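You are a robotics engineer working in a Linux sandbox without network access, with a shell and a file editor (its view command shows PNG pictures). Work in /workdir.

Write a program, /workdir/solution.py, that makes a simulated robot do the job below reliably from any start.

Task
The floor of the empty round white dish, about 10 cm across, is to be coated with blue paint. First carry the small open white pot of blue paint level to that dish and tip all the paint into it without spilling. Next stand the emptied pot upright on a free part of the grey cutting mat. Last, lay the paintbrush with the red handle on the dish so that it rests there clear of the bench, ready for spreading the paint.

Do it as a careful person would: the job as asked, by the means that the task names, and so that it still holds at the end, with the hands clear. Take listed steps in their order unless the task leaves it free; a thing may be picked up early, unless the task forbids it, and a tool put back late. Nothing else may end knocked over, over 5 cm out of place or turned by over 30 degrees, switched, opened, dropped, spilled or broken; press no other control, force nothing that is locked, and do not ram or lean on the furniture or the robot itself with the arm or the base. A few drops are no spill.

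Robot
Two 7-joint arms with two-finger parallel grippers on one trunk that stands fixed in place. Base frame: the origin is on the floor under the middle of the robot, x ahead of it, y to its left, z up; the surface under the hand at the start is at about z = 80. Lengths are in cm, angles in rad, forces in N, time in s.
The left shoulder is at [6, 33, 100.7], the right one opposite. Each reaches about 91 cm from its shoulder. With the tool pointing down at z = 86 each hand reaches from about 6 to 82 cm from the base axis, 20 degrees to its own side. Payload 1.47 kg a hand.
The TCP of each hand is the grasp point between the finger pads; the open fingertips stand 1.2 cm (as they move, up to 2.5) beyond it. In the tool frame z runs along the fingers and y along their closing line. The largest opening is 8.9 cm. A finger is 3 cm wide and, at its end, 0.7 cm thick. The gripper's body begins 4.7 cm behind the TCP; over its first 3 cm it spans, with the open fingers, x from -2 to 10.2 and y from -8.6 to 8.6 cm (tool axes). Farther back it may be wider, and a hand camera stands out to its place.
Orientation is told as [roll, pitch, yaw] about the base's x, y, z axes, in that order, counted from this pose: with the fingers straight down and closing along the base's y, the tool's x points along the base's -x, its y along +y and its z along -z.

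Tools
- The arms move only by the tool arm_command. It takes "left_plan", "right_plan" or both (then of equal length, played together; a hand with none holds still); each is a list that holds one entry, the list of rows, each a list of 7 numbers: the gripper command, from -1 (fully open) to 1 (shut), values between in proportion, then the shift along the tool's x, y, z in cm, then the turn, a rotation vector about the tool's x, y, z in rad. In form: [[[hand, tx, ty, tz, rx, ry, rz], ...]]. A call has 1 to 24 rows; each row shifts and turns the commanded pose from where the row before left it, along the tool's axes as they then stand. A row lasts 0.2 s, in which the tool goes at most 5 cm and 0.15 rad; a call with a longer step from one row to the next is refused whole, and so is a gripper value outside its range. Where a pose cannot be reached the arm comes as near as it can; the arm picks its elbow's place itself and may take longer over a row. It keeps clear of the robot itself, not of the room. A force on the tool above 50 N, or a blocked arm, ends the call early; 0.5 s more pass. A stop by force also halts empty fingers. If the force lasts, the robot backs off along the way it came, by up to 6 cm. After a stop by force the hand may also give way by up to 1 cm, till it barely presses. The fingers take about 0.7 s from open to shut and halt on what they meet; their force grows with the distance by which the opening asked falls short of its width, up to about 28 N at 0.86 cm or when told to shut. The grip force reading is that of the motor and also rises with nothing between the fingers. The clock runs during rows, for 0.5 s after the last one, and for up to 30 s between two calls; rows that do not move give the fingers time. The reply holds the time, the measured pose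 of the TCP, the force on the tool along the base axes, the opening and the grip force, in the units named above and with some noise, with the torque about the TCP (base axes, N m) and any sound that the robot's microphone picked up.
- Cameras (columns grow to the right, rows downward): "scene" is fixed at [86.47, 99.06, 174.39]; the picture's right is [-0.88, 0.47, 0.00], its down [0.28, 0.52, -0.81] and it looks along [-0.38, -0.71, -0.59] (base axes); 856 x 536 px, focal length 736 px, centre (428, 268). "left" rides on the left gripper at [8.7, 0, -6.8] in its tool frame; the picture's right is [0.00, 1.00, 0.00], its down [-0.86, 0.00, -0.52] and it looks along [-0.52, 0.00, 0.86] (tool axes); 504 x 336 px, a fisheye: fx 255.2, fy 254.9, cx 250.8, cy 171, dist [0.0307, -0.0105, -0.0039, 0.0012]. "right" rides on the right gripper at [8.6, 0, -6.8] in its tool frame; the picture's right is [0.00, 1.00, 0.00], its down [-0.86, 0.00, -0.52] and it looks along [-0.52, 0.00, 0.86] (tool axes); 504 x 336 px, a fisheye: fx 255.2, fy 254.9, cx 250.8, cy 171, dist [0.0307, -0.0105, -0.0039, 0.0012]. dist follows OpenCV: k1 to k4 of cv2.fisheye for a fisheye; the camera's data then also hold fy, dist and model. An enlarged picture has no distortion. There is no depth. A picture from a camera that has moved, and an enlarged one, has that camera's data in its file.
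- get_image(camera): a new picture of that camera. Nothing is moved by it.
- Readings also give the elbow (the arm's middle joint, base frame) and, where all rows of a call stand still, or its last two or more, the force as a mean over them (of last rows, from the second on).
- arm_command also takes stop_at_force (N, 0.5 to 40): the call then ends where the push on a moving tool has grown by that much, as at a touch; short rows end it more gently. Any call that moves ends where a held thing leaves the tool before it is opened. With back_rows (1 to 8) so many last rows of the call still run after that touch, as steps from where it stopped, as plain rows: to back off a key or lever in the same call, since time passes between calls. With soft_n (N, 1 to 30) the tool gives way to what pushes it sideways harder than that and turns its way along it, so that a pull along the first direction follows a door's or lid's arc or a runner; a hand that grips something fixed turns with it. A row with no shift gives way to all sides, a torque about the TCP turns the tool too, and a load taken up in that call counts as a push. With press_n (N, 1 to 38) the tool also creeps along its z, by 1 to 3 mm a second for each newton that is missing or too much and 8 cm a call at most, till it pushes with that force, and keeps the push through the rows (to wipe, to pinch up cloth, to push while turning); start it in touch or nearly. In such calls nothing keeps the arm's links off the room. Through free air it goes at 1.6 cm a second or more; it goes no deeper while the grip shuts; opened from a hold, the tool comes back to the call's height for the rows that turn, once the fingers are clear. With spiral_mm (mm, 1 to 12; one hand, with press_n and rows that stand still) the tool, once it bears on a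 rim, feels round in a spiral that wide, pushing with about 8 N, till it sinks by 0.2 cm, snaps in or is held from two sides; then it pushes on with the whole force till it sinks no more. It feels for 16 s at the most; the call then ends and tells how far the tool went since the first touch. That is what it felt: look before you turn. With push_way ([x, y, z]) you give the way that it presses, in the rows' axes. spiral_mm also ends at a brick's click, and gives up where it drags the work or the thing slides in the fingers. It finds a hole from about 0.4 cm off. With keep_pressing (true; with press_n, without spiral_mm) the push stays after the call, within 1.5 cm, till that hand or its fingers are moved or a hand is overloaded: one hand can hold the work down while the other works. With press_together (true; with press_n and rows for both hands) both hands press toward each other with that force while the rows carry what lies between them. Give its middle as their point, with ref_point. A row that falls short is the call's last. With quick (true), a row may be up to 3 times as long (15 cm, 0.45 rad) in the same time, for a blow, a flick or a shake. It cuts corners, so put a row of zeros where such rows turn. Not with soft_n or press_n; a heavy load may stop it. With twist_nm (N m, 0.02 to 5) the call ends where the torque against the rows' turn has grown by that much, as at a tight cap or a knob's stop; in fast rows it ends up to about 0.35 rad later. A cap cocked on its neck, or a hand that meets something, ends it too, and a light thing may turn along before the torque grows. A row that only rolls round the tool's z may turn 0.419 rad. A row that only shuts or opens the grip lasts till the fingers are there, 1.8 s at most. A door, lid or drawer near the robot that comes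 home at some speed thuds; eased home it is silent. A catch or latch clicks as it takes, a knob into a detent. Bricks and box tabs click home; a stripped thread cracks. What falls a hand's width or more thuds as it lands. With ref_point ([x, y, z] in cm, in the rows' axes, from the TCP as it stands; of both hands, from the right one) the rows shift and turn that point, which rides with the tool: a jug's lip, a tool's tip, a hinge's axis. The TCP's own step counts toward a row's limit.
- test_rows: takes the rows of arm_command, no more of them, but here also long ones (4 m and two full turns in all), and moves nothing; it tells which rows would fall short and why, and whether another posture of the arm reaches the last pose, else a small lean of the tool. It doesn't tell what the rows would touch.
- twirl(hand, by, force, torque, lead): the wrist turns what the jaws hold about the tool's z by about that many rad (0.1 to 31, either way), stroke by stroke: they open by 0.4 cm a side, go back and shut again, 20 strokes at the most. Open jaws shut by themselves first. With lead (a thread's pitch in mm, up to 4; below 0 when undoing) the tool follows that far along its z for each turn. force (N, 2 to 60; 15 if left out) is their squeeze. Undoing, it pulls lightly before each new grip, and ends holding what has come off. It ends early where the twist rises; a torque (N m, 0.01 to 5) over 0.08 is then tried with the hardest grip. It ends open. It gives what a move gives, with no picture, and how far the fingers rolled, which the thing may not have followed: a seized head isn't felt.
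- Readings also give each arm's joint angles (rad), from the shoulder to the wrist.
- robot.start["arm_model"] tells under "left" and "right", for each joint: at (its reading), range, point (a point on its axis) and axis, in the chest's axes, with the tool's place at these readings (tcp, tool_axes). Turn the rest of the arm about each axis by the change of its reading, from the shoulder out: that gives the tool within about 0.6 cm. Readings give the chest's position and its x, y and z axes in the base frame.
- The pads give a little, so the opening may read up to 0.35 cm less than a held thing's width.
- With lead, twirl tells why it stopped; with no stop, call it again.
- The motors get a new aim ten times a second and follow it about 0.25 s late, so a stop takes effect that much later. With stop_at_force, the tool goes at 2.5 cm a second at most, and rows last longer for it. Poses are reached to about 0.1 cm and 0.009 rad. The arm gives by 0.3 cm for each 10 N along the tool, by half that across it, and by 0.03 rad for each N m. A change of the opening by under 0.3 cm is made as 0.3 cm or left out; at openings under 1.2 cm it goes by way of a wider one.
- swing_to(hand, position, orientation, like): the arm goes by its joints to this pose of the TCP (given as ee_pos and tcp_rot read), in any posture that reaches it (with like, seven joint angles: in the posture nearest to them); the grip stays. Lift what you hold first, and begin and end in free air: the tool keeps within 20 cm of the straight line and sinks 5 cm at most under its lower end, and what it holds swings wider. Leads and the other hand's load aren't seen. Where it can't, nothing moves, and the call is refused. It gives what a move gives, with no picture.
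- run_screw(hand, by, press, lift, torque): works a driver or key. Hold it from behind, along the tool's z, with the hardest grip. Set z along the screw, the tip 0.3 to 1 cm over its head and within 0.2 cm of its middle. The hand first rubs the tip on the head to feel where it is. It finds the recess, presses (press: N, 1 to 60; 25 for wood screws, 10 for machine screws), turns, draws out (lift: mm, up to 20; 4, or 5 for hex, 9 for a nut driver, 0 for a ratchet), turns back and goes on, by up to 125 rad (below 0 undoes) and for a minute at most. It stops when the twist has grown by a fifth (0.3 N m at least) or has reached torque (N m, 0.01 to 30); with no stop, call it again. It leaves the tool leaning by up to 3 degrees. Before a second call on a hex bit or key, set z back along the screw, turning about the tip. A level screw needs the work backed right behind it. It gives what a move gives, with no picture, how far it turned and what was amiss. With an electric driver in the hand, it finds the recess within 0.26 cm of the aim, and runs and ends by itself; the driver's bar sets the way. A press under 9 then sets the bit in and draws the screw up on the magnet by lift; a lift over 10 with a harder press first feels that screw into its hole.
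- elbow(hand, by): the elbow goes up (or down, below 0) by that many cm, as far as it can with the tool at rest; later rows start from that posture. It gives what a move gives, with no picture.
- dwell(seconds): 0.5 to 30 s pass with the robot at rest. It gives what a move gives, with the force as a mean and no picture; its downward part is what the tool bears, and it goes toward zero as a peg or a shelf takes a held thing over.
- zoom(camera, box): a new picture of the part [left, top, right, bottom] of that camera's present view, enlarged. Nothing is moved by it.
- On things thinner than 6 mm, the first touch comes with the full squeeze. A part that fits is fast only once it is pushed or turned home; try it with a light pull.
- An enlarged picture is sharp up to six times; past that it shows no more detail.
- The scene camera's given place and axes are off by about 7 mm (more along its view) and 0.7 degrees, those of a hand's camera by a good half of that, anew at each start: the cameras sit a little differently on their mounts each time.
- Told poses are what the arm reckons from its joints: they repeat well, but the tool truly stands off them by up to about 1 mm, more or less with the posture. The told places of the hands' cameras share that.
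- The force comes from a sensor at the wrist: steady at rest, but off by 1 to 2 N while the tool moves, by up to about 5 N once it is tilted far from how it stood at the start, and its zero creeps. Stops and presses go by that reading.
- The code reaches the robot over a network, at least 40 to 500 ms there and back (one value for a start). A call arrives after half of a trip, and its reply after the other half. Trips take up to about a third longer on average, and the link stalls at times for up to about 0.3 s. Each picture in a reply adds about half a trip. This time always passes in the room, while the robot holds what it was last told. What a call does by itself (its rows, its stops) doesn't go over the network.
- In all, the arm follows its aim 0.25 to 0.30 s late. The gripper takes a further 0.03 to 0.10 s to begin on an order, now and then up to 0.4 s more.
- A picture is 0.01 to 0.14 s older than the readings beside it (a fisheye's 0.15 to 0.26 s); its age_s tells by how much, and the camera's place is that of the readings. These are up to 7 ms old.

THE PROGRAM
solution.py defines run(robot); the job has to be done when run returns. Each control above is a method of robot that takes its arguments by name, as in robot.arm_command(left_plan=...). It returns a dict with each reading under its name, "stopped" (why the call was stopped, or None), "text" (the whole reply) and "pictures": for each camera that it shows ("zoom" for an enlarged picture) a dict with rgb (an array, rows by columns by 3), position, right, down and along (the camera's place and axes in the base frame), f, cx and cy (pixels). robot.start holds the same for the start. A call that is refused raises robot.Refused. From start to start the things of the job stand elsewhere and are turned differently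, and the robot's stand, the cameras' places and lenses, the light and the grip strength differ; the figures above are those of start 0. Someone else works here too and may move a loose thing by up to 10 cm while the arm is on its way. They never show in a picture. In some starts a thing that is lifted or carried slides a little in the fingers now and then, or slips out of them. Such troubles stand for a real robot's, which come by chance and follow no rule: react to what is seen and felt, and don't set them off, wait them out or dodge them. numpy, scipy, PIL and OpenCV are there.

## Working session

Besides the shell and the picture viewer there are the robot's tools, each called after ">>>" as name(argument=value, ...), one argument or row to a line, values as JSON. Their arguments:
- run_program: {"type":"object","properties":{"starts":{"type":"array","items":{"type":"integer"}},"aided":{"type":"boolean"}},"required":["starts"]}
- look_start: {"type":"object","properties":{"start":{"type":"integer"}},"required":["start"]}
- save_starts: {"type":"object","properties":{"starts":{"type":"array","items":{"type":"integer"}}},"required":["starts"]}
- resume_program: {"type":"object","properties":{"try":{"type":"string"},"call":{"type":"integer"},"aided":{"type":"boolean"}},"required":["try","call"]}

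Start 0 reads:
clock: 0.0
left_ee_pos: [36.83, 13.13, 110.12]
left_tcp_rot: [0.0, 0.0, -0.003]
left_force: [0.0, 0.0, 0.0]
left_ft_torque: [0.0, 0.0, 0.0]
left_grip_width: 8.89
left_finger_force: 0.1
left_joint angles: [0.808, -0.377, -0.185, 2.023, -0.07, 1.491, -2.505]
left_elbow: [2.59, 38.0, 129.79]
right_ee_pos: [35.13, -17.27, 119.55]
right_tcp_rot: [0.0, 0.0, 0.0]
right_force: [0.0, 0.0, 0.0]
right_ft_torque: [0.0, 0.0, 0.0]
right_grip_width: 8.89
right_finger_force: 0.0
right_joint angles: [1.229, -0.475, -0.48, 1.756, -0.218, 1.806, -2.398]
right_elbow: [5.2, -42.49, 128.89]
chest position: [-0.01, -0.01, 100.69]
chest axes: [[1.0, -0.0002, 0.0], [0.0002, 1.0, 0.0], [0.0, 0.0, 1.0]]
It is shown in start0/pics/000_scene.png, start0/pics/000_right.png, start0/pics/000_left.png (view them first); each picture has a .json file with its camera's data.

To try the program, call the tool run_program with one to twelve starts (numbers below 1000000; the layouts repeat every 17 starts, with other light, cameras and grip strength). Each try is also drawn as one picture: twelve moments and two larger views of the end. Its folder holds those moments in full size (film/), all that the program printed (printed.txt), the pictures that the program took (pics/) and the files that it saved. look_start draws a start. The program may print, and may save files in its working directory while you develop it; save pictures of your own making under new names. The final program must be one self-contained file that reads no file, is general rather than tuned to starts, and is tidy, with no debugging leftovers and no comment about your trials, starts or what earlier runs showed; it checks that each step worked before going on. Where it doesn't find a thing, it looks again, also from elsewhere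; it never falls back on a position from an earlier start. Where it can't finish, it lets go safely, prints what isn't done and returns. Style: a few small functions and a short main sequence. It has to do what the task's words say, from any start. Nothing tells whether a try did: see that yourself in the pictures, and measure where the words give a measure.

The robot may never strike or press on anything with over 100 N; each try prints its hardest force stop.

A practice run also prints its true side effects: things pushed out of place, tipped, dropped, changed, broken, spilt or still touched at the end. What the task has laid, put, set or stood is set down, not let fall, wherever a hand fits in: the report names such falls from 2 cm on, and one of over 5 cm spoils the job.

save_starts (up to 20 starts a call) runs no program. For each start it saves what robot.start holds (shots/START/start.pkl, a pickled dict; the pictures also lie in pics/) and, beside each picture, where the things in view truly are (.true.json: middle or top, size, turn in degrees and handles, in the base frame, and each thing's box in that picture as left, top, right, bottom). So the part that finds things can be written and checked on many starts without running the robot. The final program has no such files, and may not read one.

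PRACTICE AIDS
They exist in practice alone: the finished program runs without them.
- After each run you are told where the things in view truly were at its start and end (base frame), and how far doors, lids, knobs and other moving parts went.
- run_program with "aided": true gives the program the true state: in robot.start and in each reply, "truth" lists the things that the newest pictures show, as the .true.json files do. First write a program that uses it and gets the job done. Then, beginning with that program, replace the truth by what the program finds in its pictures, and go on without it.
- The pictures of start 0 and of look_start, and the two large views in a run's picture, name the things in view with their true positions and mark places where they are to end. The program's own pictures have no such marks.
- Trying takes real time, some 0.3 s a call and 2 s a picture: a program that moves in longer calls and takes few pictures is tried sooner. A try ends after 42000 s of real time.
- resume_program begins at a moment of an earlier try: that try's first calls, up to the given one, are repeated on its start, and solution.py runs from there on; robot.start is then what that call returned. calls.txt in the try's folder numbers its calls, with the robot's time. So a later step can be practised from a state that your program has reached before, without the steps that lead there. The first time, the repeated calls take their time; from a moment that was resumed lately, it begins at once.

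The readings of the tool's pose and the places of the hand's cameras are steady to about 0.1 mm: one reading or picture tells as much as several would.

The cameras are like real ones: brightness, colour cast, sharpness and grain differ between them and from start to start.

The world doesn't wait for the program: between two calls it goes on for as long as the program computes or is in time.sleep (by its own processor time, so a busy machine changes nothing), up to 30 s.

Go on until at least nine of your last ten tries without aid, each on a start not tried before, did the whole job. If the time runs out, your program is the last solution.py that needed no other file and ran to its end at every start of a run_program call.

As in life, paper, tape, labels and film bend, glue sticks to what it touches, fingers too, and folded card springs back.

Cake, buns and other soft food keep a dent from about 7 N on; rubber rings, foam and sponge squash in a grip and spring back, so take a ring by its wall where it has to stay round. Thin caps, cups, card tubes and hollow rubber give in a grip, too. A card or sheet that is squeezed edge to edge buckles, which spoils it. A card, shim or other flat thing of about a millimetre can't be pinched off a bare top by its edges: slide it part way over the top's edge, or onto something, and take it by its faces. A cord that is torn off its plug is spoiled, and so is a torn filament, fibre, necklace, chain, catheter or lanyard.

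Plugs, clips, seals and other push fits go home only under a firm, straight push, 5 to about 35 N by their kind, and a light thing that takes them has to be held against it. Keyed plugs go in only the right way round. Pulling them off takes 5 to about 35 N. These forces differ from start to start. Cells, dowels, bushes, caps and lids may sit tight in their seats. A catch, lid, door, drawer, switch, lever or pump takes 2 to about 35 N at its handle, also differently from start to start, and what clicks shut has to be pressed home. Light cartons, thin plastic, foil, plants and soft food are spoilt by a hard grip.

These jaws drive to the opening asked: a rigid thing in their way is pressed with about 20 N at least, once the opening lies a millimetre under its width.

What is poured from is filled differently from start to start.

```bash
cd /workdir; ls -laR . | head -50; cat start0/pics/*.json; nproc; free -g; python3 -V; pip list 2>/dev/null
```

```text
.:
total 16
drwxr-xr-x  4 agent agent 4096 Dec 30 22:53 .
drwxr-xr-x 22 root  root  4096 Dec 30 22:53 ..
drwxr-xr-x  2 agent agent 4096 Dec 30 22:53 pics
drwxr-xr-x  3 agent agent 4096 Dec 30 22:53 start0

./pics:
total 8
drwxr-xr-x 2 agent agent 4096 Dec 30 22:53 .
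drwxr-xr-x 4 agent agent 4096 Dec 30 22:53 ..

./start0:
total 12
drwxr-xr-x 3 agent agent 4096 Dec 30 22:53 .
drwxr-xr-x 4 agent agent 4096 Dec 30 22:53 ..
drwxr-xr-x 2 agent agent 4096 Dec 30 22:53 pics

./start0/pics:
total 1284
drwxr-xr-x 2 agent agent   4096 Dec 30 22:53 .
drwxr-xr-x 3 agent agent   4096 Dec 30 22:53 ..
-rw-r--r-- 1 agent agent    270 Jan  1  1970 000_left.json
-rw-r--r-- 1 agent agent 226533 Jan  1  1970 000_left.png
-rw-r--r-- 1 agent agent    269 Jan  1  1970 000_right.json
-rw-r--r-- 1 agent agent 273024 Jan  1  1970 000_right.png
-rw-r--r-- 1 agent agent    196 Jan  1  1970 000_scene.json
-rw-r--r-- 1 agent agent 788988 Jan  1  1970 000_scene.png
{"position": [28.2, 13.12, 116.89], "right": [0.0026, 1.0, 0.0006], "down": [0.8547, -0.0026, 0.5191], "along": [0.5191, -0.0008, -0.8546], "f": 255.2, "cx": 250.8, "cy": 171.0, "fy": 254.9, "dist": [0.0307, -0.0105, -0.0039, 0.0012], "model": "fisheye", "age_s": 0.216}{"position": [26.46, -17.32, 126.41], "right": [-0.0001, 1.0, 0.0002], "down": [0.8553, -0.0, 0.5182], "along": [0.5182, 0.0002, -0.8553], "f": 255.2, "cx": 250.8, "cy": 171.0, "fy": 254.9, "dist": [0.0307, -0.0105, -0.0039, 0.0012], "model": "fisheye", "age_s": 0.191}{"position": [86.47, 99.06, 174.39], "right": [-0.8834, 0.4686, 0.0], "down": [0.2753, 0.5191, -0.8092], "along": [-0.3792, -0.7148, -0.5876], "f": 736.3, "cx": 428.0, "cy": 268.0, "age_s": 0.023}2
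               total        used        free      shared  buff/cache   available
Mem:               3           0           3           0           0           3
Swap:              0           0           0
Python 3.13.15
```

View /workdir/start0/pics/000_scene.png

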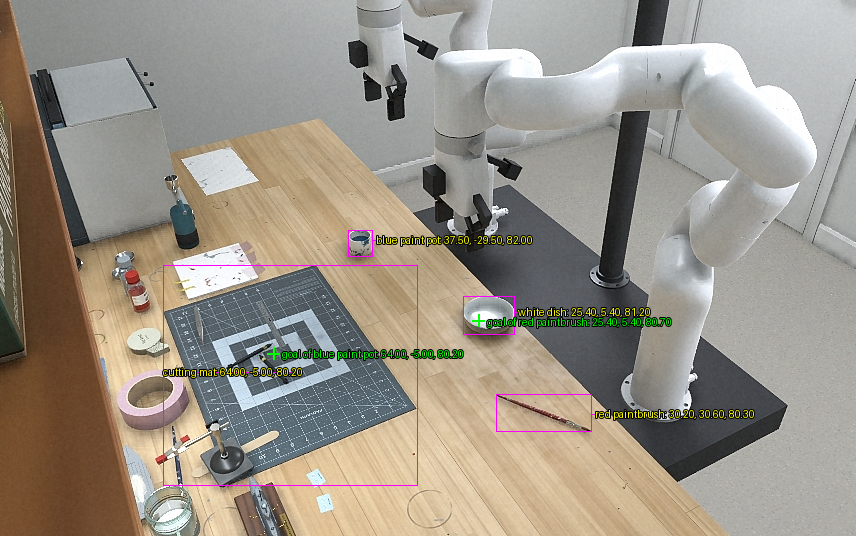

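View /workdir/start0/pics/000_right.png

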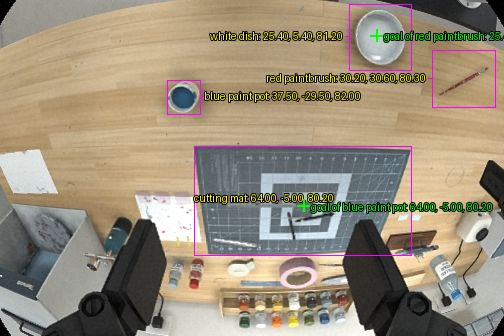

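View /workdir/start0/pics/000_left.png

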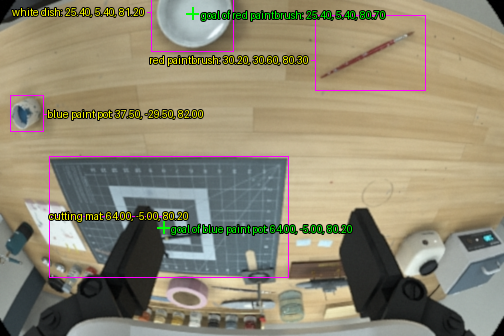

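>>> save_starts(
  starts=[0,1,2,3,4,5,6,7,8,9,10,11,12,13,14,15,16],
)

```text
shots/0: start.pkl, pics/000_scene.true.json, pics/000_right.true.json, pics/000_left.true.json
shots/1: start.pkl, pics/000_scene.true.json, pics/000_right.true.json, pics/000_left.true.json
shots/2: start.pkl, pics/000_scene.true.json, pics/000_right.true.json, pics/000_left.true.json
shots/3: start.pkl, pics/000_scene.true.json, pics/000_right.true.json, pics/000_left.true.json
shots/4: start.pkl, pics/000_scene.true.json, pics/000_right.true.json, pics/000_left.true.json
shots/5: start.pkl, pics/000_scene.true.json, pics/000_right.true.json, pics/000_left.true.json
shots/6: start.pkl, pics/000_scene.true.json, pics/000_right.true.json, pics/000_left.true.json
shots/7: start.pkl, pics/000_scene.true.json, pics/000_right.true.json, pics/000_left.true.json
shots/8: start.pkl, pics/000_scene.true.json, pics/000_right.true.json, pics/000_left.true.json
shots/9: start.pkl, pics/000_scene.true.json, pics/000_right.true.json, pics/000_left.true.json
shots/10: start.pkl, pics/000_scene.true.json, pics/000_right.true.json, pics/000_left.true.json
shots/11: start.pkl, pics/000_scene.true.json, pics/000_right.true.json, pics/000_left.true.json
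shots/12: start.pkl, pics/000_scene.true.json, pics/000_right.true.json, pics/000_left.true.json
shots/13: start.pkl, pics/000_scene.true.json, pics/000_right.true.json, pics/000_left.true.json
shots/14: start.pkl, pics/000_scene.true.json, pics/000_right.true.json, pics/000_left.true.json
shots/15: start.pkl, pics/000_scene.true.json, pics/000_right.true.json, pics/000_left.true.json
shots/16: start.pkl, pics/000_scene.true.json, pics/000_right.true.json, pics/000_left.true.json
```

```bash
cd /workdir; ls -R shots | head -40; python3 -c "
import numpy, scipy, PIL, cv2
print(numpy.__version__, scipy.__version__, PIL.__version__, cv2.__version__)
"; python3 -c "import sklearn" ; python3 -c "import torch"; python3 -c "import matplotlib"; which gcc g++ cc
```

```text
shots:
0
1
10
11
12
13
14
15
16
2
3
4
5
6
7
8
9

shots/0:
pics
start.pkl

shots/0/pics:
000_left.json
000_left.png
000_left.true.json
000_right.json
000_right.png
000_right.true.json
000_scene.json
000_scene.png
000_scene.true.json

shots/1:
pics
start.pkl

shots/1/pics:
000_left.json
2.3.5 1.16.1 12.3.0 4.12.0Traceback (most recent call last):
  File "<string>", line 1, in <module>
    import sklearn
ModuleNotFoundError: No module named 'sklearn'
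Traceback (most recent call last):
  File "<string>", line 1, in <module>
    import torch
ModuleNotFoundError: No module named 'torch'
Traceback (most recent call last):
  File "<string>", line 1, in <module>
    import matplotlib
ModuleNotFoundError: No module named 'matplotlib'
which: no gcc in (/usr/local/sbin:/usr/local/bin:/usr/sbin:/usr/bin:/sbin:/bin)
which: no g++ in (/usr/local/sbin:/usr/local/bin:/usr/sbin:/usr/bin:/sbin:/bin)
which: no cc in (/usr/local/sbin:/usr/local/bin:/usr/sbin:/usr/bin:/sbin:/bin)
```

```bash
cd /workdir; cat shots/0/pics/*.true.json; python3 -c "
import pickle
d=pickle.load(open('shots/0/start.pkl','rb'))
for k,v in d.items():
    if k=='pictures':
        for c,p in v.items():
            print(c,{a:(b.shape if a=='rgb' else b) for a,b in p.items()})
    else: print(k,':',v)
"
```

```text
{"time_s": 0.0, "things": [{"name": "blue paint pot", "centre": [37.5, -29.5, 82.0], "size": [5.0, 5.0, 4.0], "yaw": -106.0, "tilt": 0, "foot_top_z": [80.0, 84.0], "box": [10, 95, 43, 131]}, {"name": "white dish", "centre": [25.4, 5.4, 81.2], "size": [10.0, 9.8, 2.5], "yaw": 12.0, "tilt": 0, "foot_top_z": [80.0, 82.5], "box": [151, -28, 233, 51]}, {"name": "cutting mat", "top": [64.0, -5.0, 80.2], "size": [40.0, 24.0], "yaw": -90.0, "box": [49, 156, 288, 277]}, {"name": "red paintbrush", "centre": [30.2, 30.6, 80.3], "size": [17.4, 0.7, 0.7], "yaw": 122.0, "tilt": 1, "foot_top_z": [79.9, 80.8], "box": [315, 15, 425, 90]}]}{"time_s": 0.0, "things": [{"name": "blue paint pot", "centre": [37.5, -29.5, 82.0], "size": [5.0, 5.0, 4.0], "yaw": -106.0, "tilt": 0, "foot_top_z": [80.0, 84.0], "box": [167, 80, 200, 114]}, {"name": "white dish", "centre": [25.4, 5.4, 81.2], "size": [10.0, 9.8, 2.5], "yaw": 12.0, "tilt": 0, "foot_top_z": [80.0, 82.5], "box": [349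, 4, 411, 70]}, {"name": "cutting mat", "top": [64.0, -5.0, 80.2], "size": [40.0, 24.0], "yaw": -90.0, "box": [194, 146, 411, 255]}, {"name": "red paintbrush", "centre": [30.2, 30.6, 80.3], "size": [17.4, 0.7, 0.7], "yaw": 122.0, "tilt": 1, "foot_top_z": [79.9, 80.8], "box": [432, 50, 495, 107]}]}{"time_s": 0.0, "things": [{"name": "blue paint pot", "centre": [37.5, -29.5, 82.0], "size": [5.0, 5.0, 4.0], "yaw": -106.0, "tilt": 0, "foot_top_z": [80.0, 84.0], "box": [348, 230, 372, 256]}, {"name": "white dish", "centre": [25.4, 5.4, 81.2], "size": [10.0, 9.8, 2.5], "yaw": 12.0, "tilt": 0, "foot_top_z": [80.0, 82.5], "box": [463, 296, 514, 334]}, {"name": "cutting mat", "top": [64.0, -5.0, 80.2], "size": [40.0, 24.0], "yaw": -90.0, "box": [163, 265, 417, 485]}, {"name": "red paintbrush", "centre": [30.2, 30.6, 80.3], "size": [17.4, 0.7, 0.7], "yaw": 122.0, "tilt": 1, "foot_top_z": [79.9, 80.8], "box": [496, 394, 591, 431]}]}stopped : None
text : clock: 0.0
left_ee_pos: [36.83, 13.13, 110.12]
left_tcp_rot: [0.0, 0.0, -0.003]
left_force: [0.0, 0.0, 0.0]
left_ft_torque: [0.0, 0.0, 0.0]
left_grip_width: 8.89
left_finger_force: 0.1
left_joint angles: [0.808, -0.377, -0.185, 2.023, -0.07, 1.491, -2.505]
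left_elbow: [2.59, 38.0, 129.79]
right_ee_pos: [35.13, -17.27, 119.55]
right_tcp_rot: [0.0, 0.0, 0.0]
right_force: [0.0, 0.0, 0.0]
right_ft_torque: [0.0, 0.0, 0.0]
right_grip_width: 8.89
right_finger_force: 0.0
right_joint angles: [1.229, -0.475, -0.48, 1.756, -0.218, 1.806, -2.398]
right_elbow: [5.2, -42.49, 128.89]
chest position: [-0.01, -0.01, 100.69]
chest axes: [[1.0, -0.0002, 0.0], [0.0002, 1.0, 0.0], [0.0, 0.0, 1.0]]
clock : 0.0
left_ee_pos : [36.83, 13.13, 110.12]
left_tcp_rot : [0.0, 0.0, -0.003]
left_force : [0.0, 0.0, 0.0]
left_ft_torque : [0.0, 0.0, 0.0]
left_grip_width : 8.89
left_finger_force : 0.1
left_joint angles : [0.808, -0.377, -0.185, 2.023, -0.07, 1.491, -2.505]
left_elbow : [2.59, 38.0, 129.79]
right_ee_pos : [35.13, -17.27, 119.55]
right_tcp_rot : [0.0, 0.0, 0.0]
right_force : [0.0, 0.0, 0.0]
right_ft_torque : [0.0, 0.0, 0.0]
right_grip_width : 8.89
right_finger_force : 0.0
right_joint angles : [1.229, -0.475, -0.48, 1.756, -0.218, 1.806, -2.398]
right_elbow : [5.2, -42.49, 128.89]
chest position : [-0.01, -0.01, 100.69]
chest axes : [[1.0, -0.0002, 0.0], [0.0002, 1.0, 0.0], [0.0, 0.0, 1.0]]
scene {'position': array([ 86.47,  99.06, 174.39]), 'right': array([-0.8834,  0.4686,  0.    ]), 'down': array([ 0.2753,  0.5191, -0.8092]), 'along': array([-0.3792, -0.7148, -0.5876]), 'f': 736.3, 'cx': 428.0, 'cy': 268.0, 'age_s': 0.023, 'rgb': (536, 856, 3)}
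right {'position': array([ 26.46, -17.32, 126.41]), 'right': array([-1.e-04,  1.e+00,  2.e-04]), 'down': array([ 0.8553, -0.    ,  0.5182]), 'along': array([ 5.182e-01,  2.000e-04, -8.553e-01]), 'f': 255.2, 'cx': 250.8, 'cy': 171.0, 'fy': 254.9, 'dist': array([ 0.0307, -0.0105, -0.0039,  0.0012]), 'model': 'fisheye', 'age_s': 0.191, 'rgb': (336, 504, 3)}
left {'position': array([ 28.2 ,  13.12, 116.89]), 'right': array([2.6e-03, 1.0e+00, 6.0e-04]), 'down': array([ 0.8547, -0.0026,  0.5191]), 'along': array([ 5.191e-01, -8.000e-04, -8.546e-01]), 'f': 255.2, 'cx': 250.8, 'cy': 171.0, 'fy': 254.9, 'dist': array([ 0.0307, -0.0105, -0.0039,  0.0012]), 'model': 'fisheye', 'age_s': 0.216, 'rgb': (336, 504, 3)}
arm_model : {'left': {'at': [0.80844, -0.37786, -0.18588, 2.02336, -0.06946, 1.49016, -2.50385], 'range': [[-3.05433, 3.05433], [-2.02458, 2.05949], [-3.05433, 3.05433], [-0.05236, 3.15905], [-3.05433, 3.05433], [-1.65806, 3.10669], [-3.05433, 3.05433]], 'point': [[6.0, 33.0, 0.0], [6.0, 33.0, 0.0], [-1.47, 40.82, 27.23], [2.55, 38.02, 29.14], [30.73, 17.66, 34.09], [30.73, 17.66, 34.09], [36.83, 13.12, 24.4]], 'axis': [[0.0, 0.0, -1.0], [0.7232, 0.6907, 0.0], [0.2548, -0.2668, -0.9295], [0.5921, 0.803, -0.0682], [-0.799, 0.596, 0.0803], [0.598, 0.8015, 0.0009], [-0.0007, -0.0006, 1.0]], 'slides': [False, False, False, False, False, False, False], 'tcp': [36.84, 13.13, 9.42], 'tool_axes': [[-1.0, 0.0031, -0.0007], [0.0031, 1.0, 0.0006], [0.0007, 0.0006, -1.0]]}, 'right': {'at': [1.22906, -0.47386, -0.48014, 1.7565, -0.21852, 1.80642, -2.39826], 'range': [[-3.05433, 3.05433], [-2.02458, 2.05949], [-3.05433, 3.05433], [-0.05236, 3.15905], [-3.05433, 3.05433], [-1.65806, 3.10669], [-3.05433, 3.05433]], 'point': [[6.0, -33.0, 0.0], [6.0, -33.0, 0.0], [1.52, -45.6, 26.07], [5.19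, -42.51, 28.2], [29.55, -22.41, 43.55], [29.55, -22.41, 43.55], [35.14, -17.26, 33.85]], 'axis': [[0.0, 0.0, 1.0], [-0.9422, 0.3351, 0.0], [-0.153, -0.43, 0.8898], [-0.6979, 0.6845, 0.2108], [0.7159, 0.658, 0.2336], [-0.6767, 0.7363, 0.0], [0.0001, 0.0001, -1.0]], 'slides': [False, False, False, False, False, False, False], 'tcp': [35.15, -17.26, 18.87], 'tool_axes': [[-1.0, 0.0001, -0.0001], [0.0001, 1.0, 0.0001], [0.0001, 0.0001, -1.0]]}}
```

```bash
cd /workdir; python3 -c "
import json,pickle
for s in range(17):
    d=pickle.load(open(f'shots/{s}/start.pkl','rb'))
    print(s, d['left_ee_pos'],d['left_tcp_rot'],d['right_ee_pos'],d['right_tcp_rot'],d['pictures']['scene']['position'], d.get('chest position'))
    seen={}
    for c in ['scene','left','right']:
        t=json.load(open(f'shots/{s}/pics/000_{c}.true.json'))
        for o in (t if isinstance(t,list) else t.get('things',t)):
            n=o['name']
            seen.setdefault(n,[o,[]])[1].append(c)
    for n,(o,c) in seen.items():
        print('    ',{k:v for k,v in o.items() if k!='box'},c)
"
```

```text
0 [36.83, 13.13, 110.12] [0.0, 0.0, -0.003] [35.13, -17.27, 119.55] [0.0, 0.0, 0.0] [ 86.47  99.06 174.39] [-0.01, -0.01, 100.69]
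     {'name': 'blue paint pot', 'centre': [37.5, -29.5, 82.0], 'size': [5.0, 5.0, 4.0], 'yaw': -106.0, 'tilt': 0, 'foot_top_z': [80.0, 84.0]} ['scene', 'left', 'right']
     {'name': 'white dish', 'centre': [25.4, 5.4, 81.2], 'size': [10.0, 9.8, 2.5], 'yaw': 12.0, 'tilt': 0, 'foot_top_z': [80.0, 82.5]} ['scene', 'left', 'right']
     {'name': 'cutting mat', 'top': [64.0, -5.0, 80.2], 'size': [40.0, 24.0], 'yaw': -90.0} ['scene', 'left', 'right']
     {'name': 'red paintbrush', 'centre': [30.2, 30.6, 80.3], 'size': [17.4, 0.7, 0.7], 'yaw': 122.0, 'tilt': 1, 'foot_top_z': [79.9, 80.8]} ['scene', 'left', 'right']
1 [33.59, 20.23, 114.16] [0.0, 0.0, 0.002] [37.39, -11.78, 109.75] [0.0, -0.002, 0.0] [ 93.69  81.48 145.94] [-0.01, 0.01, 100.71]
     {'name': 'blue paint pot', 'centre': [37.4, -23.5, 82.0], 'size': [5.0, 5.0, 4.0], 'yaw': -49.0, 'tilt': 0, 'foot_top_z': [80.0, 84.0]} ['scene', 'left', 'right']
     {'name': 'white dish', 'centre': [50.1, -3.2, 81.2], 'size': [10.0, 9.8, 2.5], 'yaw': 179.0, 'tilt': 0, 'foot_top_z': [80.0, 82.5]} ['scene', 'left', 'right']
     {'name': 'cutting mat', 'top': [74.0, 0.0, 80.2], 'size': [40.0, 24.0], 'yaw': -90.0} ['scene', 'left', 'right']
     {'name': 'red paintbrush', 'centre': [47.9, 44.7, 80.3], 'size': [17.4, 0.7, 0.7], 'yaw': 171.0, 'tilt': 1, 'foot_top_z': [79.9, 80.8]} ['scene', 'left', 'right']
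2 [37.15, 12.37, 118.46] [0.0, 0.0, 0.0] [32.61, -21.7, 120.01] [0.0, 0.0, 0.0] [ 66.46  73.75 145.88] [-0.02, 0.01, 100.72]
     {'name': 'blue paint pot', 'centre': [47.0, -24.9, 82.0], 'size': [5.0, 5.0, 4.0], 'yaw': 105.0, 'tilt': 0, 'foot_top_z': [80.0, 84.0]} ['scene', 'left', 'right']
     {'name': 'white dish', 'centre': [30.9, -11.9, 81.2], 'size': [10.0, 9.8, 2.5], 'yaw': -138.0, 'tilt': 0, 'foot_top_z': [80.0, 82.5]} ['scene', 'left', 'right']
     {'name': 'cutting mat', 'top': [69.0, 0.0, 80.2], 'size': [40.0, 24.0], 'yaw': -90.0} ['scene', 'left', 'right']
     {'name': 'red paintbrush', 'centre': [41.3, 16.2, 80.3], 'size': [17.4, 0.7, 0.7], 'yaw': 77.0, 'tilt': 1, 'foot_top_z': [79.9, 80.8]} ['scene', 'left', 'right']
3 [38.35, 25.99, 112.62] [0.004, -0.005, -0.002] [38.57, -6.61, 118.07] [0.0, 0.0, 0.0] [ 85.85  79.97 153.46] [-0.01, -0.01, 100.7]
     {'name': 'blue paint pot', 'centre': [34.7, -3.3, 82.0], 'size': [5.0, 5.0, 4.0], 'yaw': 68.0, 'tilt': 0, 'foot_top_z': [80.0, 84.0]} ['scene', 'left', 'right']
     {'name': 'white dish', 'centre': [36.6, 13.3, 81.2], 'size': [10.0, 9.8, 2.5], 'yaw': 26.0, 'tilt': 0, 'foot_top_z': [80.0, 82.5]} ['scene', 'left', 'right']
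     {'name': 'cutting mat', 'top': [74.0, 5.0, 80.2], 'size': [40.0, 24.0], 'yaw': -90.0} ['scene', 'left', 'right']
     {'name': 'red paintbrush', 'centre': [42.5, 29.2, 80.3], 'size': [17.4, 0.7, 0.7], 'yaw': 116.0, 'tilt': 1, 'foot_top_z': [79.9, 80.8]} ['scene', 'left', 'right']
4 [38.35, 25.88, 110.44] [-0.003, 0.002, -0.001] [38.43, -7.56, 113.44] [0.002, 0.0, 0.0] [ 99.6   35.22 172.58] [0.01, 0.02, 100.69]
     {'name': 'blue paint pot', 'centre': [41.5, -10.1, 82.0], 'size': [5.0, 5.0, 4.0], 'yaw': 36.0, 'tilt': 0, 'foot_top_z': [80.0, 84.0]} ['scene', 'left', 'right']
     {'name': 'white dish', 'centre': [31.4, 8.4, 81.2], 'size': [10.0, 9.8, 2.5], 'yaw': -143.0, 'tilt': 0, 'foot_top_z': [80.0, 82.5]} ['scene', 'left', 'right']
     {'name': 'cutting mat', 'top': [69.0, 0.0, 80.2], 'size': [40.0, 24.0], 'yaw': -90.0} ['scene', 'left', 'right']
     {'name': 'red paintbrush', 'centre': [51.3, 31.4, 80.3], 'size': [17.4, 0.7, 0.7], 'yaw': 25.0, 'tilt': 1, 'foot_top_z': [79.9, 80.8]} ['scene', 'left', 'right']
     {'name': 'steel rule', 'centre': [68.5, -10.0, 80.2], 'size': [15.8, 1.2, 0.0], 'yaw': -90.0, 'tilt': 0, 'foot_top_z': [80.2, 80.2]} ['scene', 'left', 'right']
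5 [32.61, 32.85, 117.32] [-0.002, 0.0, 0.002] [38.74, -5.71, 119.97] [0.0, -0.002, 0.0] [ 83.51 -44.74 168.68] [-0.01, -0.01, 100.68]
     {'name': 'blue paint pot', 'centre': [34.9, -11.9, 82.0], 'size': [5.0, 5.0, 4.0], 'yaw': -43.0, 'tilt': 0, 'foot_top_z': [80.0, 84.0]} ['scene', 'left', 'right']
     {'name': 'white dish', 'centre': [33.9, 20.7, 81.2], 'size': [10.0, 9.8, 2.5], 'yaw': -36.0, 'tilt': 0, 'foot_top_z': [80.0, 82.5]} ['scene', 'left', 'right']
     {'name': 'cutting mat', 'top': [69.0, 0.0, 80.2], 'size': [40.0, 24.0], 'yaw': -90.0} ['scene', 'left', 'right']
     {'name': 'red paintbrush', 'centre': [38.3, 40.9, 80.3], 'size': [17.4, 0.7, 0.7], 'yaw': -14.0, 'tilt': 1, 'foot_top_z': [79.9, 80.8]} ['scene', 'left', 'right']
6 [37.44, 11.49, 115.46] [0.0, 0.0, 0.0] [35.91, -15.64, 114.49] [0.0, 0.0, 0.0] [100.23 -27.24 170.04] [0.0, -0.0, 100.72]
     {'name': 'blue paint pot', 'centre': [30.4, -25.1, 82.0], 'size': [5.0, 5.0, 4.0], 'yaw': -98.0, 'tilt': 0, 'foot_top_z': [80.0, 84.0]} ['scene', 'left', 'right']
     {'name': 'white dish', 'centre': [40.6, 2.9, 81.2], 'size': [10.0, 9.8, 2.5], 'yaw': -80.0, 'tilt': 0, 'foot_top_z': [80.0, 82.5]} ['scene', 'left', 'right']
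     {'name': 'cutting mat', 'top': [69.0, -5.0, 80.2], 'size': [40.0, 24.0], 'yaw': -90.0} ['scene', 'left', 'right']
     {'name': 'red paintbrush', 'centre': [51.5, 16.6, 80.3], 'size': [17.4, 0.7, 0.7], 'yaw': -91.0, 'tilt': 1, 'foot_top_z': [79.9, 80.8]} ['scene', 'left', 'right']
7 [37.65, 10.75, 118.92] [-0.002, 0.0, 0.0] [31.8, -22.82, 114.93] [0.002, 0.0, 0.0] [ 89.5   46.12 165.74] [0.01, 0.01, 100.71]
     {'name': 'blue paint pot', 'centre': [44.7, -19.7, 82.0], 'size': [5.0, 5.0, 4.0], 'yaw': -166.0, 'tilt': 0, 'foot_top_z': [80.0, 84.0]} ['scene', 'left', 'right']
     {'name': 'white dish', 'centre': [32.1, -15.8, 81.2], 'size': [10.0, 9.8, 2.5], 'yaw': -46.0, 'tilt': 0, 'foot_top_z': [80.0, 82.5]} ['scene', 'left', 'right']
     {'name': 'cutting mat', 'top': [69.0, -5.0, 80.2], 'size': [40.0, 24.0], 'yaw': -90.0} ['scene', 'left', 'right']
     {'name': 'red paintbrush', 'centre': [45.7, 14.6, 80.3], 'size': [17.4, 0.7, 0.7], 'yaw': 52.0, 'tilt': 1, 'foot_top_z': [79.9, 80.8]} ['scene', 'left', 'right']
8 [35.82, 15.82, 114.42] [0.0, -0.002, -0.002] [34.97, -17.62, 116.53] [0.0, 0.0, -0.002] [ 93.84  39.82 171.76] [0.01, 0.0, 100.71]
     {'name': 'blue paint pot', 'centre': [29.4, -31.7, 82.0], 'size': [5.0, 5.0, 4.0], 'yaw': -155.0, 'tilt': 0, 'foot_top_z': [80.0, 84.0]} ['scene', 'left', 'right']
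     {'name': 'white dish', 'centre': [27.9, -9.0, 81.2], 'size': [10.0, 9.8, 2.5], 'yaw': -112.0, 'tilt': 0, 'foot_top_z': [80.0, 82.5]} ['scene', 'left', 'right']
     {'name': 'cutting mat', 'top': [64.0, 0.0, 80.2], 'size': [40.0, 24.0], 'yaw': -90.0} ['scene', 'left', 'right']
     {'name': 'red paintbrush', 'centre': [34.3, 41.3, 80.3], 'size': [17.4, 0.7, 0.7], 'yaw': -145.0, 'tilt': 1, 'foot_top_z': [79.9, 80.8]} ['scene', 'left', 'right']
9 [35.51, 16.47, 117.42] [0.0, 0.0, 0.0] [36.22, -14.86, 113.32] [0.0, 0.0, 0.0] [ 94.3  -90.54 164.09] [0.03, -0.01, 100.7]
     {'name': 'blue paint pot', 'centre': [29.4, -10.1, 82.0], 'size': [5.0, 5.0, 4.0], 'yaw': -129.0, 'tilt': 0, 'foot_top_z': [80.0, 84.0]} ['scene', 'left', 'right']
     {'name': 'white dish', 'centre': [42.9, -6.8, 81.2], 'size': [10.0, 9.8, 2.5], 'yaw': 120.0, 'tilt': 0, 'foot_top_z': [80.0, 82.5]} ['scene', 'left', 'right']
     {'name': 'cutting mat', 'top': [69.0, 5.0, 80.2], 'size': [40.0, 24.0], 'yaw': -90.0} ['scene', 'left', 'right']
     {'name': 'red paintbrush', 'centre': [47.7, 25.5, 80.3], 'size': [17.4, 0.7, 0.7], 'yaw': -98.0, 'tilt': 1, 'foot_top_z': [79.9, 80.8]} ['scene', 'left', 'right']
10 [36.32, 14.79, 117.34] [0.0, 0.0, 0.0] [35.58, -16.33, 117.73] [0.002, -0.003, 0.002] [ 87.13 -97.75 169.93] [0.0, 0.02, 100.7]
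     {'name': 'blue paint pot', 'centre': [32.4, -20.2, 82.0], 'size': [5.0, 5.0, 4.0], 'yaw': -101.0, 'tilt': 0, 'foot_top_z': [80.0, 84.0]} ['scene', 'left', 'right']
     {'name': 'white dish', 'centre': [46.9, -7.6, 81.2], 'size': [10.0, 9.8, 2.5], 'yaw': 0.0, 'tilt': 0, 'foot_top_z': [80.0, 82.5]} ['scene', 'left', 'right']
     {'name': 'cutting mat', 'top': [69.0, -5.0, 80.2], 'size': [40.0, 24.0], 'yaw': -90.0} ['scene', 'left', 'right']
     {'name': 'red paintbrush', 'centre': [44.7, 26.0, 80.3], 'size': [17.4, 0.7, 0.7], 'yaw': -112.0, 'tilt': 1, 'foot_top_z': [79.9, 80.8]} ['scene', 'left', 'right']
11 [39.05, 2.66, 107.49] [0.0, 0.0, 0.0] [29.25, -26.02, 119.96] [0.0, 0.0, 0.0] [ 51.34 -78.45 154.67] [0.0, 0.0, 100.71]
     {'name': 'blue paint pot', 'centre': [48.5, -36.9, 82.0], 'size': [5.0, 5.0, 4.0], 'yaw': 161.0, 'tilt': 0, 'foot_top_z': [80.0, 84.0]} ['scene', 'left', 'right']
     {'name': 'white dish', 'centre': [32.1, -14.8, 81.2], 'size': [10.0, 9.8, 2.5], 'yaw': 20.0, 'tilt': 0, 'foot_top_z': [80.0, 82.5]} ['scene', 'left', 'right']
     {'name': 'cutting mat', 'top': [69.0, 0.0, 80.2], 'size': [40.0, 24.0], 'yaw': -90.0} ['scene', 'left', 'right']
     {'name': 'red paintbrush', 'centre': [45.3, 1.7, 80.3], 'size': [17.4, 0.7, 0.7], 'yaw': 97.0, 'tilt': 1, 'foot_top_z': [79.9, 80.8]} ['scene', 'left', 'right']
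     {'name': 'steel rule', 'centre': [68.5, -10.0, 80.2], 'size': [15.8, 1.2, 0.0], 'yaw': -90.0, 'tilt': 0, 'foot_top_z': [80.2, 80.2]} ['scene', 'left', 'right']
     {'name': 'model torpedo', 'centre': [72.2, 3.2, 80.6], 'size': [10.0, 0.7, 0.7], 'yaw': -77.0, 'tilt': 0, 'foot_top_z': [80.2, 80.9]} ['scene', 'scene', 'left', 'left', 'right', 'right']
12 [44.63, 49.04, 113.26] [0.0, 0.0, 0.0] [39.15, -1.38, 118.01] [0.0, 0.0, 0.0] [ 92.24 -50.44 150.85] [0.03, -0.0, 100.68]
     {'name': 'blue paint pot', 'centre': [31.7, 5.9, 82.0], 'size': [5.0, 5.0, 4.0], 'yaw': -8.0, 'tilt': 0, 'foot_top_z': [80.0, 84.0]} ['scene', 'left', 'right']
     {'name': 'white dish', 'centre': [32.1, 21.7, 81.2], 'size': [10.0, 9.8, 2.5], 'yaw': -155.0, 'tilt': 0, 'foot_top_z': [80.0, 82.5]} ['scene', 'left', 'right']
     {'name': 'cutting mat', 'top': [69.0, 5.0, 80.2], 'size': [40.0, 24.0], 'yaw': -90.0} ['scene', 'left', 'right']
     {'name': 'red paintbrush', 'centre': [43.4, 47.7, 80.3], 'size': [17.4, 0.7, 0.7], 'yaw': -103.0, 'tilt': 1, 'foot_top_z': [79.9, 80.8]} ['scene', 'left', 'right']
     {'name': 'mixer power button', 'centre': [72.3, 63.2, 84.2], 'handles': [[72.1, 63.2, 84.2]], 'moves': 'slides', 'axis': [1.0, 0.0, 0.0], 'now': -0.0, 'shut_open': [0.0, 0.2]} ['scene', 'left', 'right']
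     {'name': 'mixer cup', 'top': [77.5, 65.0, 88.0], 'size': [4.0, 4.0], 'yaw': -90.0} ['scene', 'left', 'right']
13 [36.11, 15.16, 109.81] [0.0, 0.002, 0.002] [37.14, -12.44, 113.02] [0.0, 0.0, 0.0] [ 83.78 -49.75 162.05] [0.01, -0.01, 100.7]
     {'name': 'blue paint pot', 'centre': [46.7, -8.8, 82.0], 'size': [5.0, 5.0, 4.0], 'yaw': 39.0, 'tilt': 0, 'foot_top_z': [80.0, 84.0]} ['scene', 'left', 'right']
     {'name': 'white dish', 'centre': [30.5, -14.6, 81.2], 'size': [10.0, 9.8, 2.5], 'yaw': -54.0, 'tilt': 0, 'foot_top_z': [80.0, 82.5]} ['scene', 'left', 'right']
     {'name': 'cutting mat', 'top': [69.0, 5.0, 80.2], 'size': [40.0, 24.0], 'yaw': -90.0} ['scene', 'left', 'right']
     {'name': 'red paintbrush', 'centre': [40.9, 28.9, 80.3], 'size': [17.4, 0.7, 0.7], 'yaw': -22.0, 'tilt': 1, 'foot_top_z': [79.9, 80.8]} ['scene', 'left', 'right']
     {'name': 'lilac tape piece', 'centre': [66.2, -23.1, 80.7], 'corners': [[68.6, -24.8, 80.6], [68.4, -21.2, 80.6], [64.0, -21.4, 81.3], [64.1, -25.0, 81.2]], 'top_z': 81.3, 'own_corners': [[64.0, -21.4, 81.3], [64.1, -25.0, 81.2], [68.6, -24.8, 80.6], [68.4, -21.2, 80.6]], 'lies_open': 1.0} ['scene', 'left', 'right']
14 [38.35, 7.86, 117.5] [0.0, 0.0, 0.0] [33.79, -19.73, 114.84] [-0.003, 0.0, 0.0] [ 77.17 -68.23 150.66] [-0.01, 0.01, 100.72]
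     {'name': 'blue paint pot', 'centre': [43.3, -38.8, 82.0], 'size': [5.0, 5.0, 4.0], 'yaw': -147.0, 'tilt': 0, 'foot_top_z': [80.0, 84.0]} ['scene', 'left', 'right']
     {'name': 'white dish', 'centre': [32.9, -11.6, 81.2], 'size': [10.0, 9.8, 2.5], 'yaw': -107.0, 'tilt': 0, 'foot_top_z': [80.0, 82.5]} ['scene', 'left', 'right']
     {'name': 'cutting mat', 'top': [64.0, 0.0, 80.2], 'size': [40.0, 24.0], 'yaw': -90.0} ['scene', 'left', 'right']
     {'name': 'red paintbrush', 'centre': [45.2, 38.0, 80.3], 'size': [17.4, 0.7, 0.7], 'yaw': -2.0, 'tilt': 1, 'foot_top_z': [79.9, 80.8]} ['scene', 'left', 'right']
     {'name': 'lilac tape piece', 'centre': [61.2, -28.1, 80.7], 'corners': [[63.6, -29.8, 80.6], [63.4, -26.2, 80.6], [59.0, -26.4, 81.3], [59.1, -30.0, 81.2]], 'top_z': 81.3, 'own_corners': [[59.0, -26.4, 81.3], [59.1, -30.0, 81.2], [63.6, -29.8, 80.6], [63.4, -26.2, 80.6]], 'lies_open': 1.0} ['scene', 'left', 'right']
15 [32.49, 32.98, 118.7] [0.0, 0.0, 0.0] [39.09, 1.54, 115.78] [0.0, 0.002, 0.0] [ 79.71  63.84 178.31] [0.02, -0.01, 100.7]
     {'name': 'blue paint pot', 'centre': [42.3, 4.1, 82.0], 'size': [5.0, 5.0, 4.0], 'yaw': -163.0, 'tilt': 0, 'foot_top_z': [80.0, 84.0]} ['scene', 'left', 'right']
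     {'name': 'white dish', 'centre': [43.6, 24.7, 81.2], 'size': [10.0, 9.8, 2.5], 'yaw': -82.0, 'tilt': 0, 'foot_top_z': [80.0, 82.5]} ['scene', 'left', 'right']
     {'name': 'cutting mat', 'top': [69.0, 5.0, 80.2], 'size': [40.0, 24.0], 'yaw': -90.0} ['scene', 'left', 'right']
     {'name': 'red paintbrush', 'centre': [39.0, 47.0, 80.3], 'size': [17.4, 0.7, 0.7], 'yaw': 151.0, 'tilt': 1, 'foot_top_z': [79.9, 80.8]} ['scene', 'left', 'right']
16 [34.8, 17.9, 109.93] [0.002, 0.002, 0.0] [35.01, -17.6, 113.14] [-0.002, 0.0, 0.002] [ 89.31  29.44 174.58] [-0.01, 0.02, 100.69]
     {'name': 'blue paint pot', 'centre': [38.3, -17.7, 82.0], 'size': [5.0, 5.0, 4.0], 'yaw': -167.0, 'tilt': 0, 'foot_top_z': [80.0, 84.0]} ['scene', 'left', 'right']
     {'name': 'white dish', 'centre': [40.5, 0.1, 81.2], 'size': [10.0, 9.8, 2.5], 'yaw': 131.0, 'tilt': 0, 'foot_top_z': [80.0, 82.5]} ['scene', 'left', 'right']
     {'name': 'cutting mat', 'top': [69.0, -5.0, 80.2], 'size': [40.0, 24.0], 'yaw': -90.0} ['scene', 'left', 'right']
     {'name': 'red paintbrush', 'centre': [44.0, 16.9, 80.3], 'size': [17.4, 0.7, 0.7], 'yaw': -36.0, 'tilt': 1, 'foot_top_z': [79.9, 80.8]} ['scene', 'left', 'right']
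```

```bash
cd /workdir; mkdir -p dev view; cat > dev/mont.py <<'E'
import cv2, numpy as np, sys
def mont(ims, cols, out, scale=1.0, labels=None):
    h=max(i.shape[0] for i in ims); w=max(i.shape[1] for i in ims)
    rows=(len(ims)+cols-1)//cols
    M=np.zeros((rows*h,cols*w,3),np.uint8)
    for k,i in enumerate(ims):
        if i.ndim==2: i=cv2.cvtColor(i,cv2.COLOR_GRAY2BGR)
        i=i.copy()
        if labels: cv2.putText(i,str(labels[k]),(4,18),cv2.FONT_HERSHEY_SIMPLEX,0.6,(0,255,255),2)
        r,c=divmod(k,cols); M[r*h:r*h+i.shape[0],c*w:c*w+i.shape[1]]=i
    if scale!=1: M=cv2.resize(M,None,fx=scale,fy=scale,interpolation=cv2.INTER_AREA if scale<1 else cv2.INTER_CUBIC)
    cv2.imwrite(out,M)
if __name__=='__main__':
    out=sys.argv[1]; cols=int(sys.argv[2]); sc=float(sys.argv[3]); fs=sys.argv[4:]
    mont([cv2.imread(f) for f in fs],cols,out,sc,[f.split('/')[-1][:-4] if not f.startswith('shots') else f.split('/')[1] for f in fs])
E
python3 dev/mont.py view/a.png 2 1 shots/{1,2,4,5,9,11}/pics/000_scene.png; python3 dev/mont.py view/b.png 3 1 shots/{1,2,3,4,5,6,7,8,9,10,11,12}/pics/000_right.png
```

```text
(no output)
```

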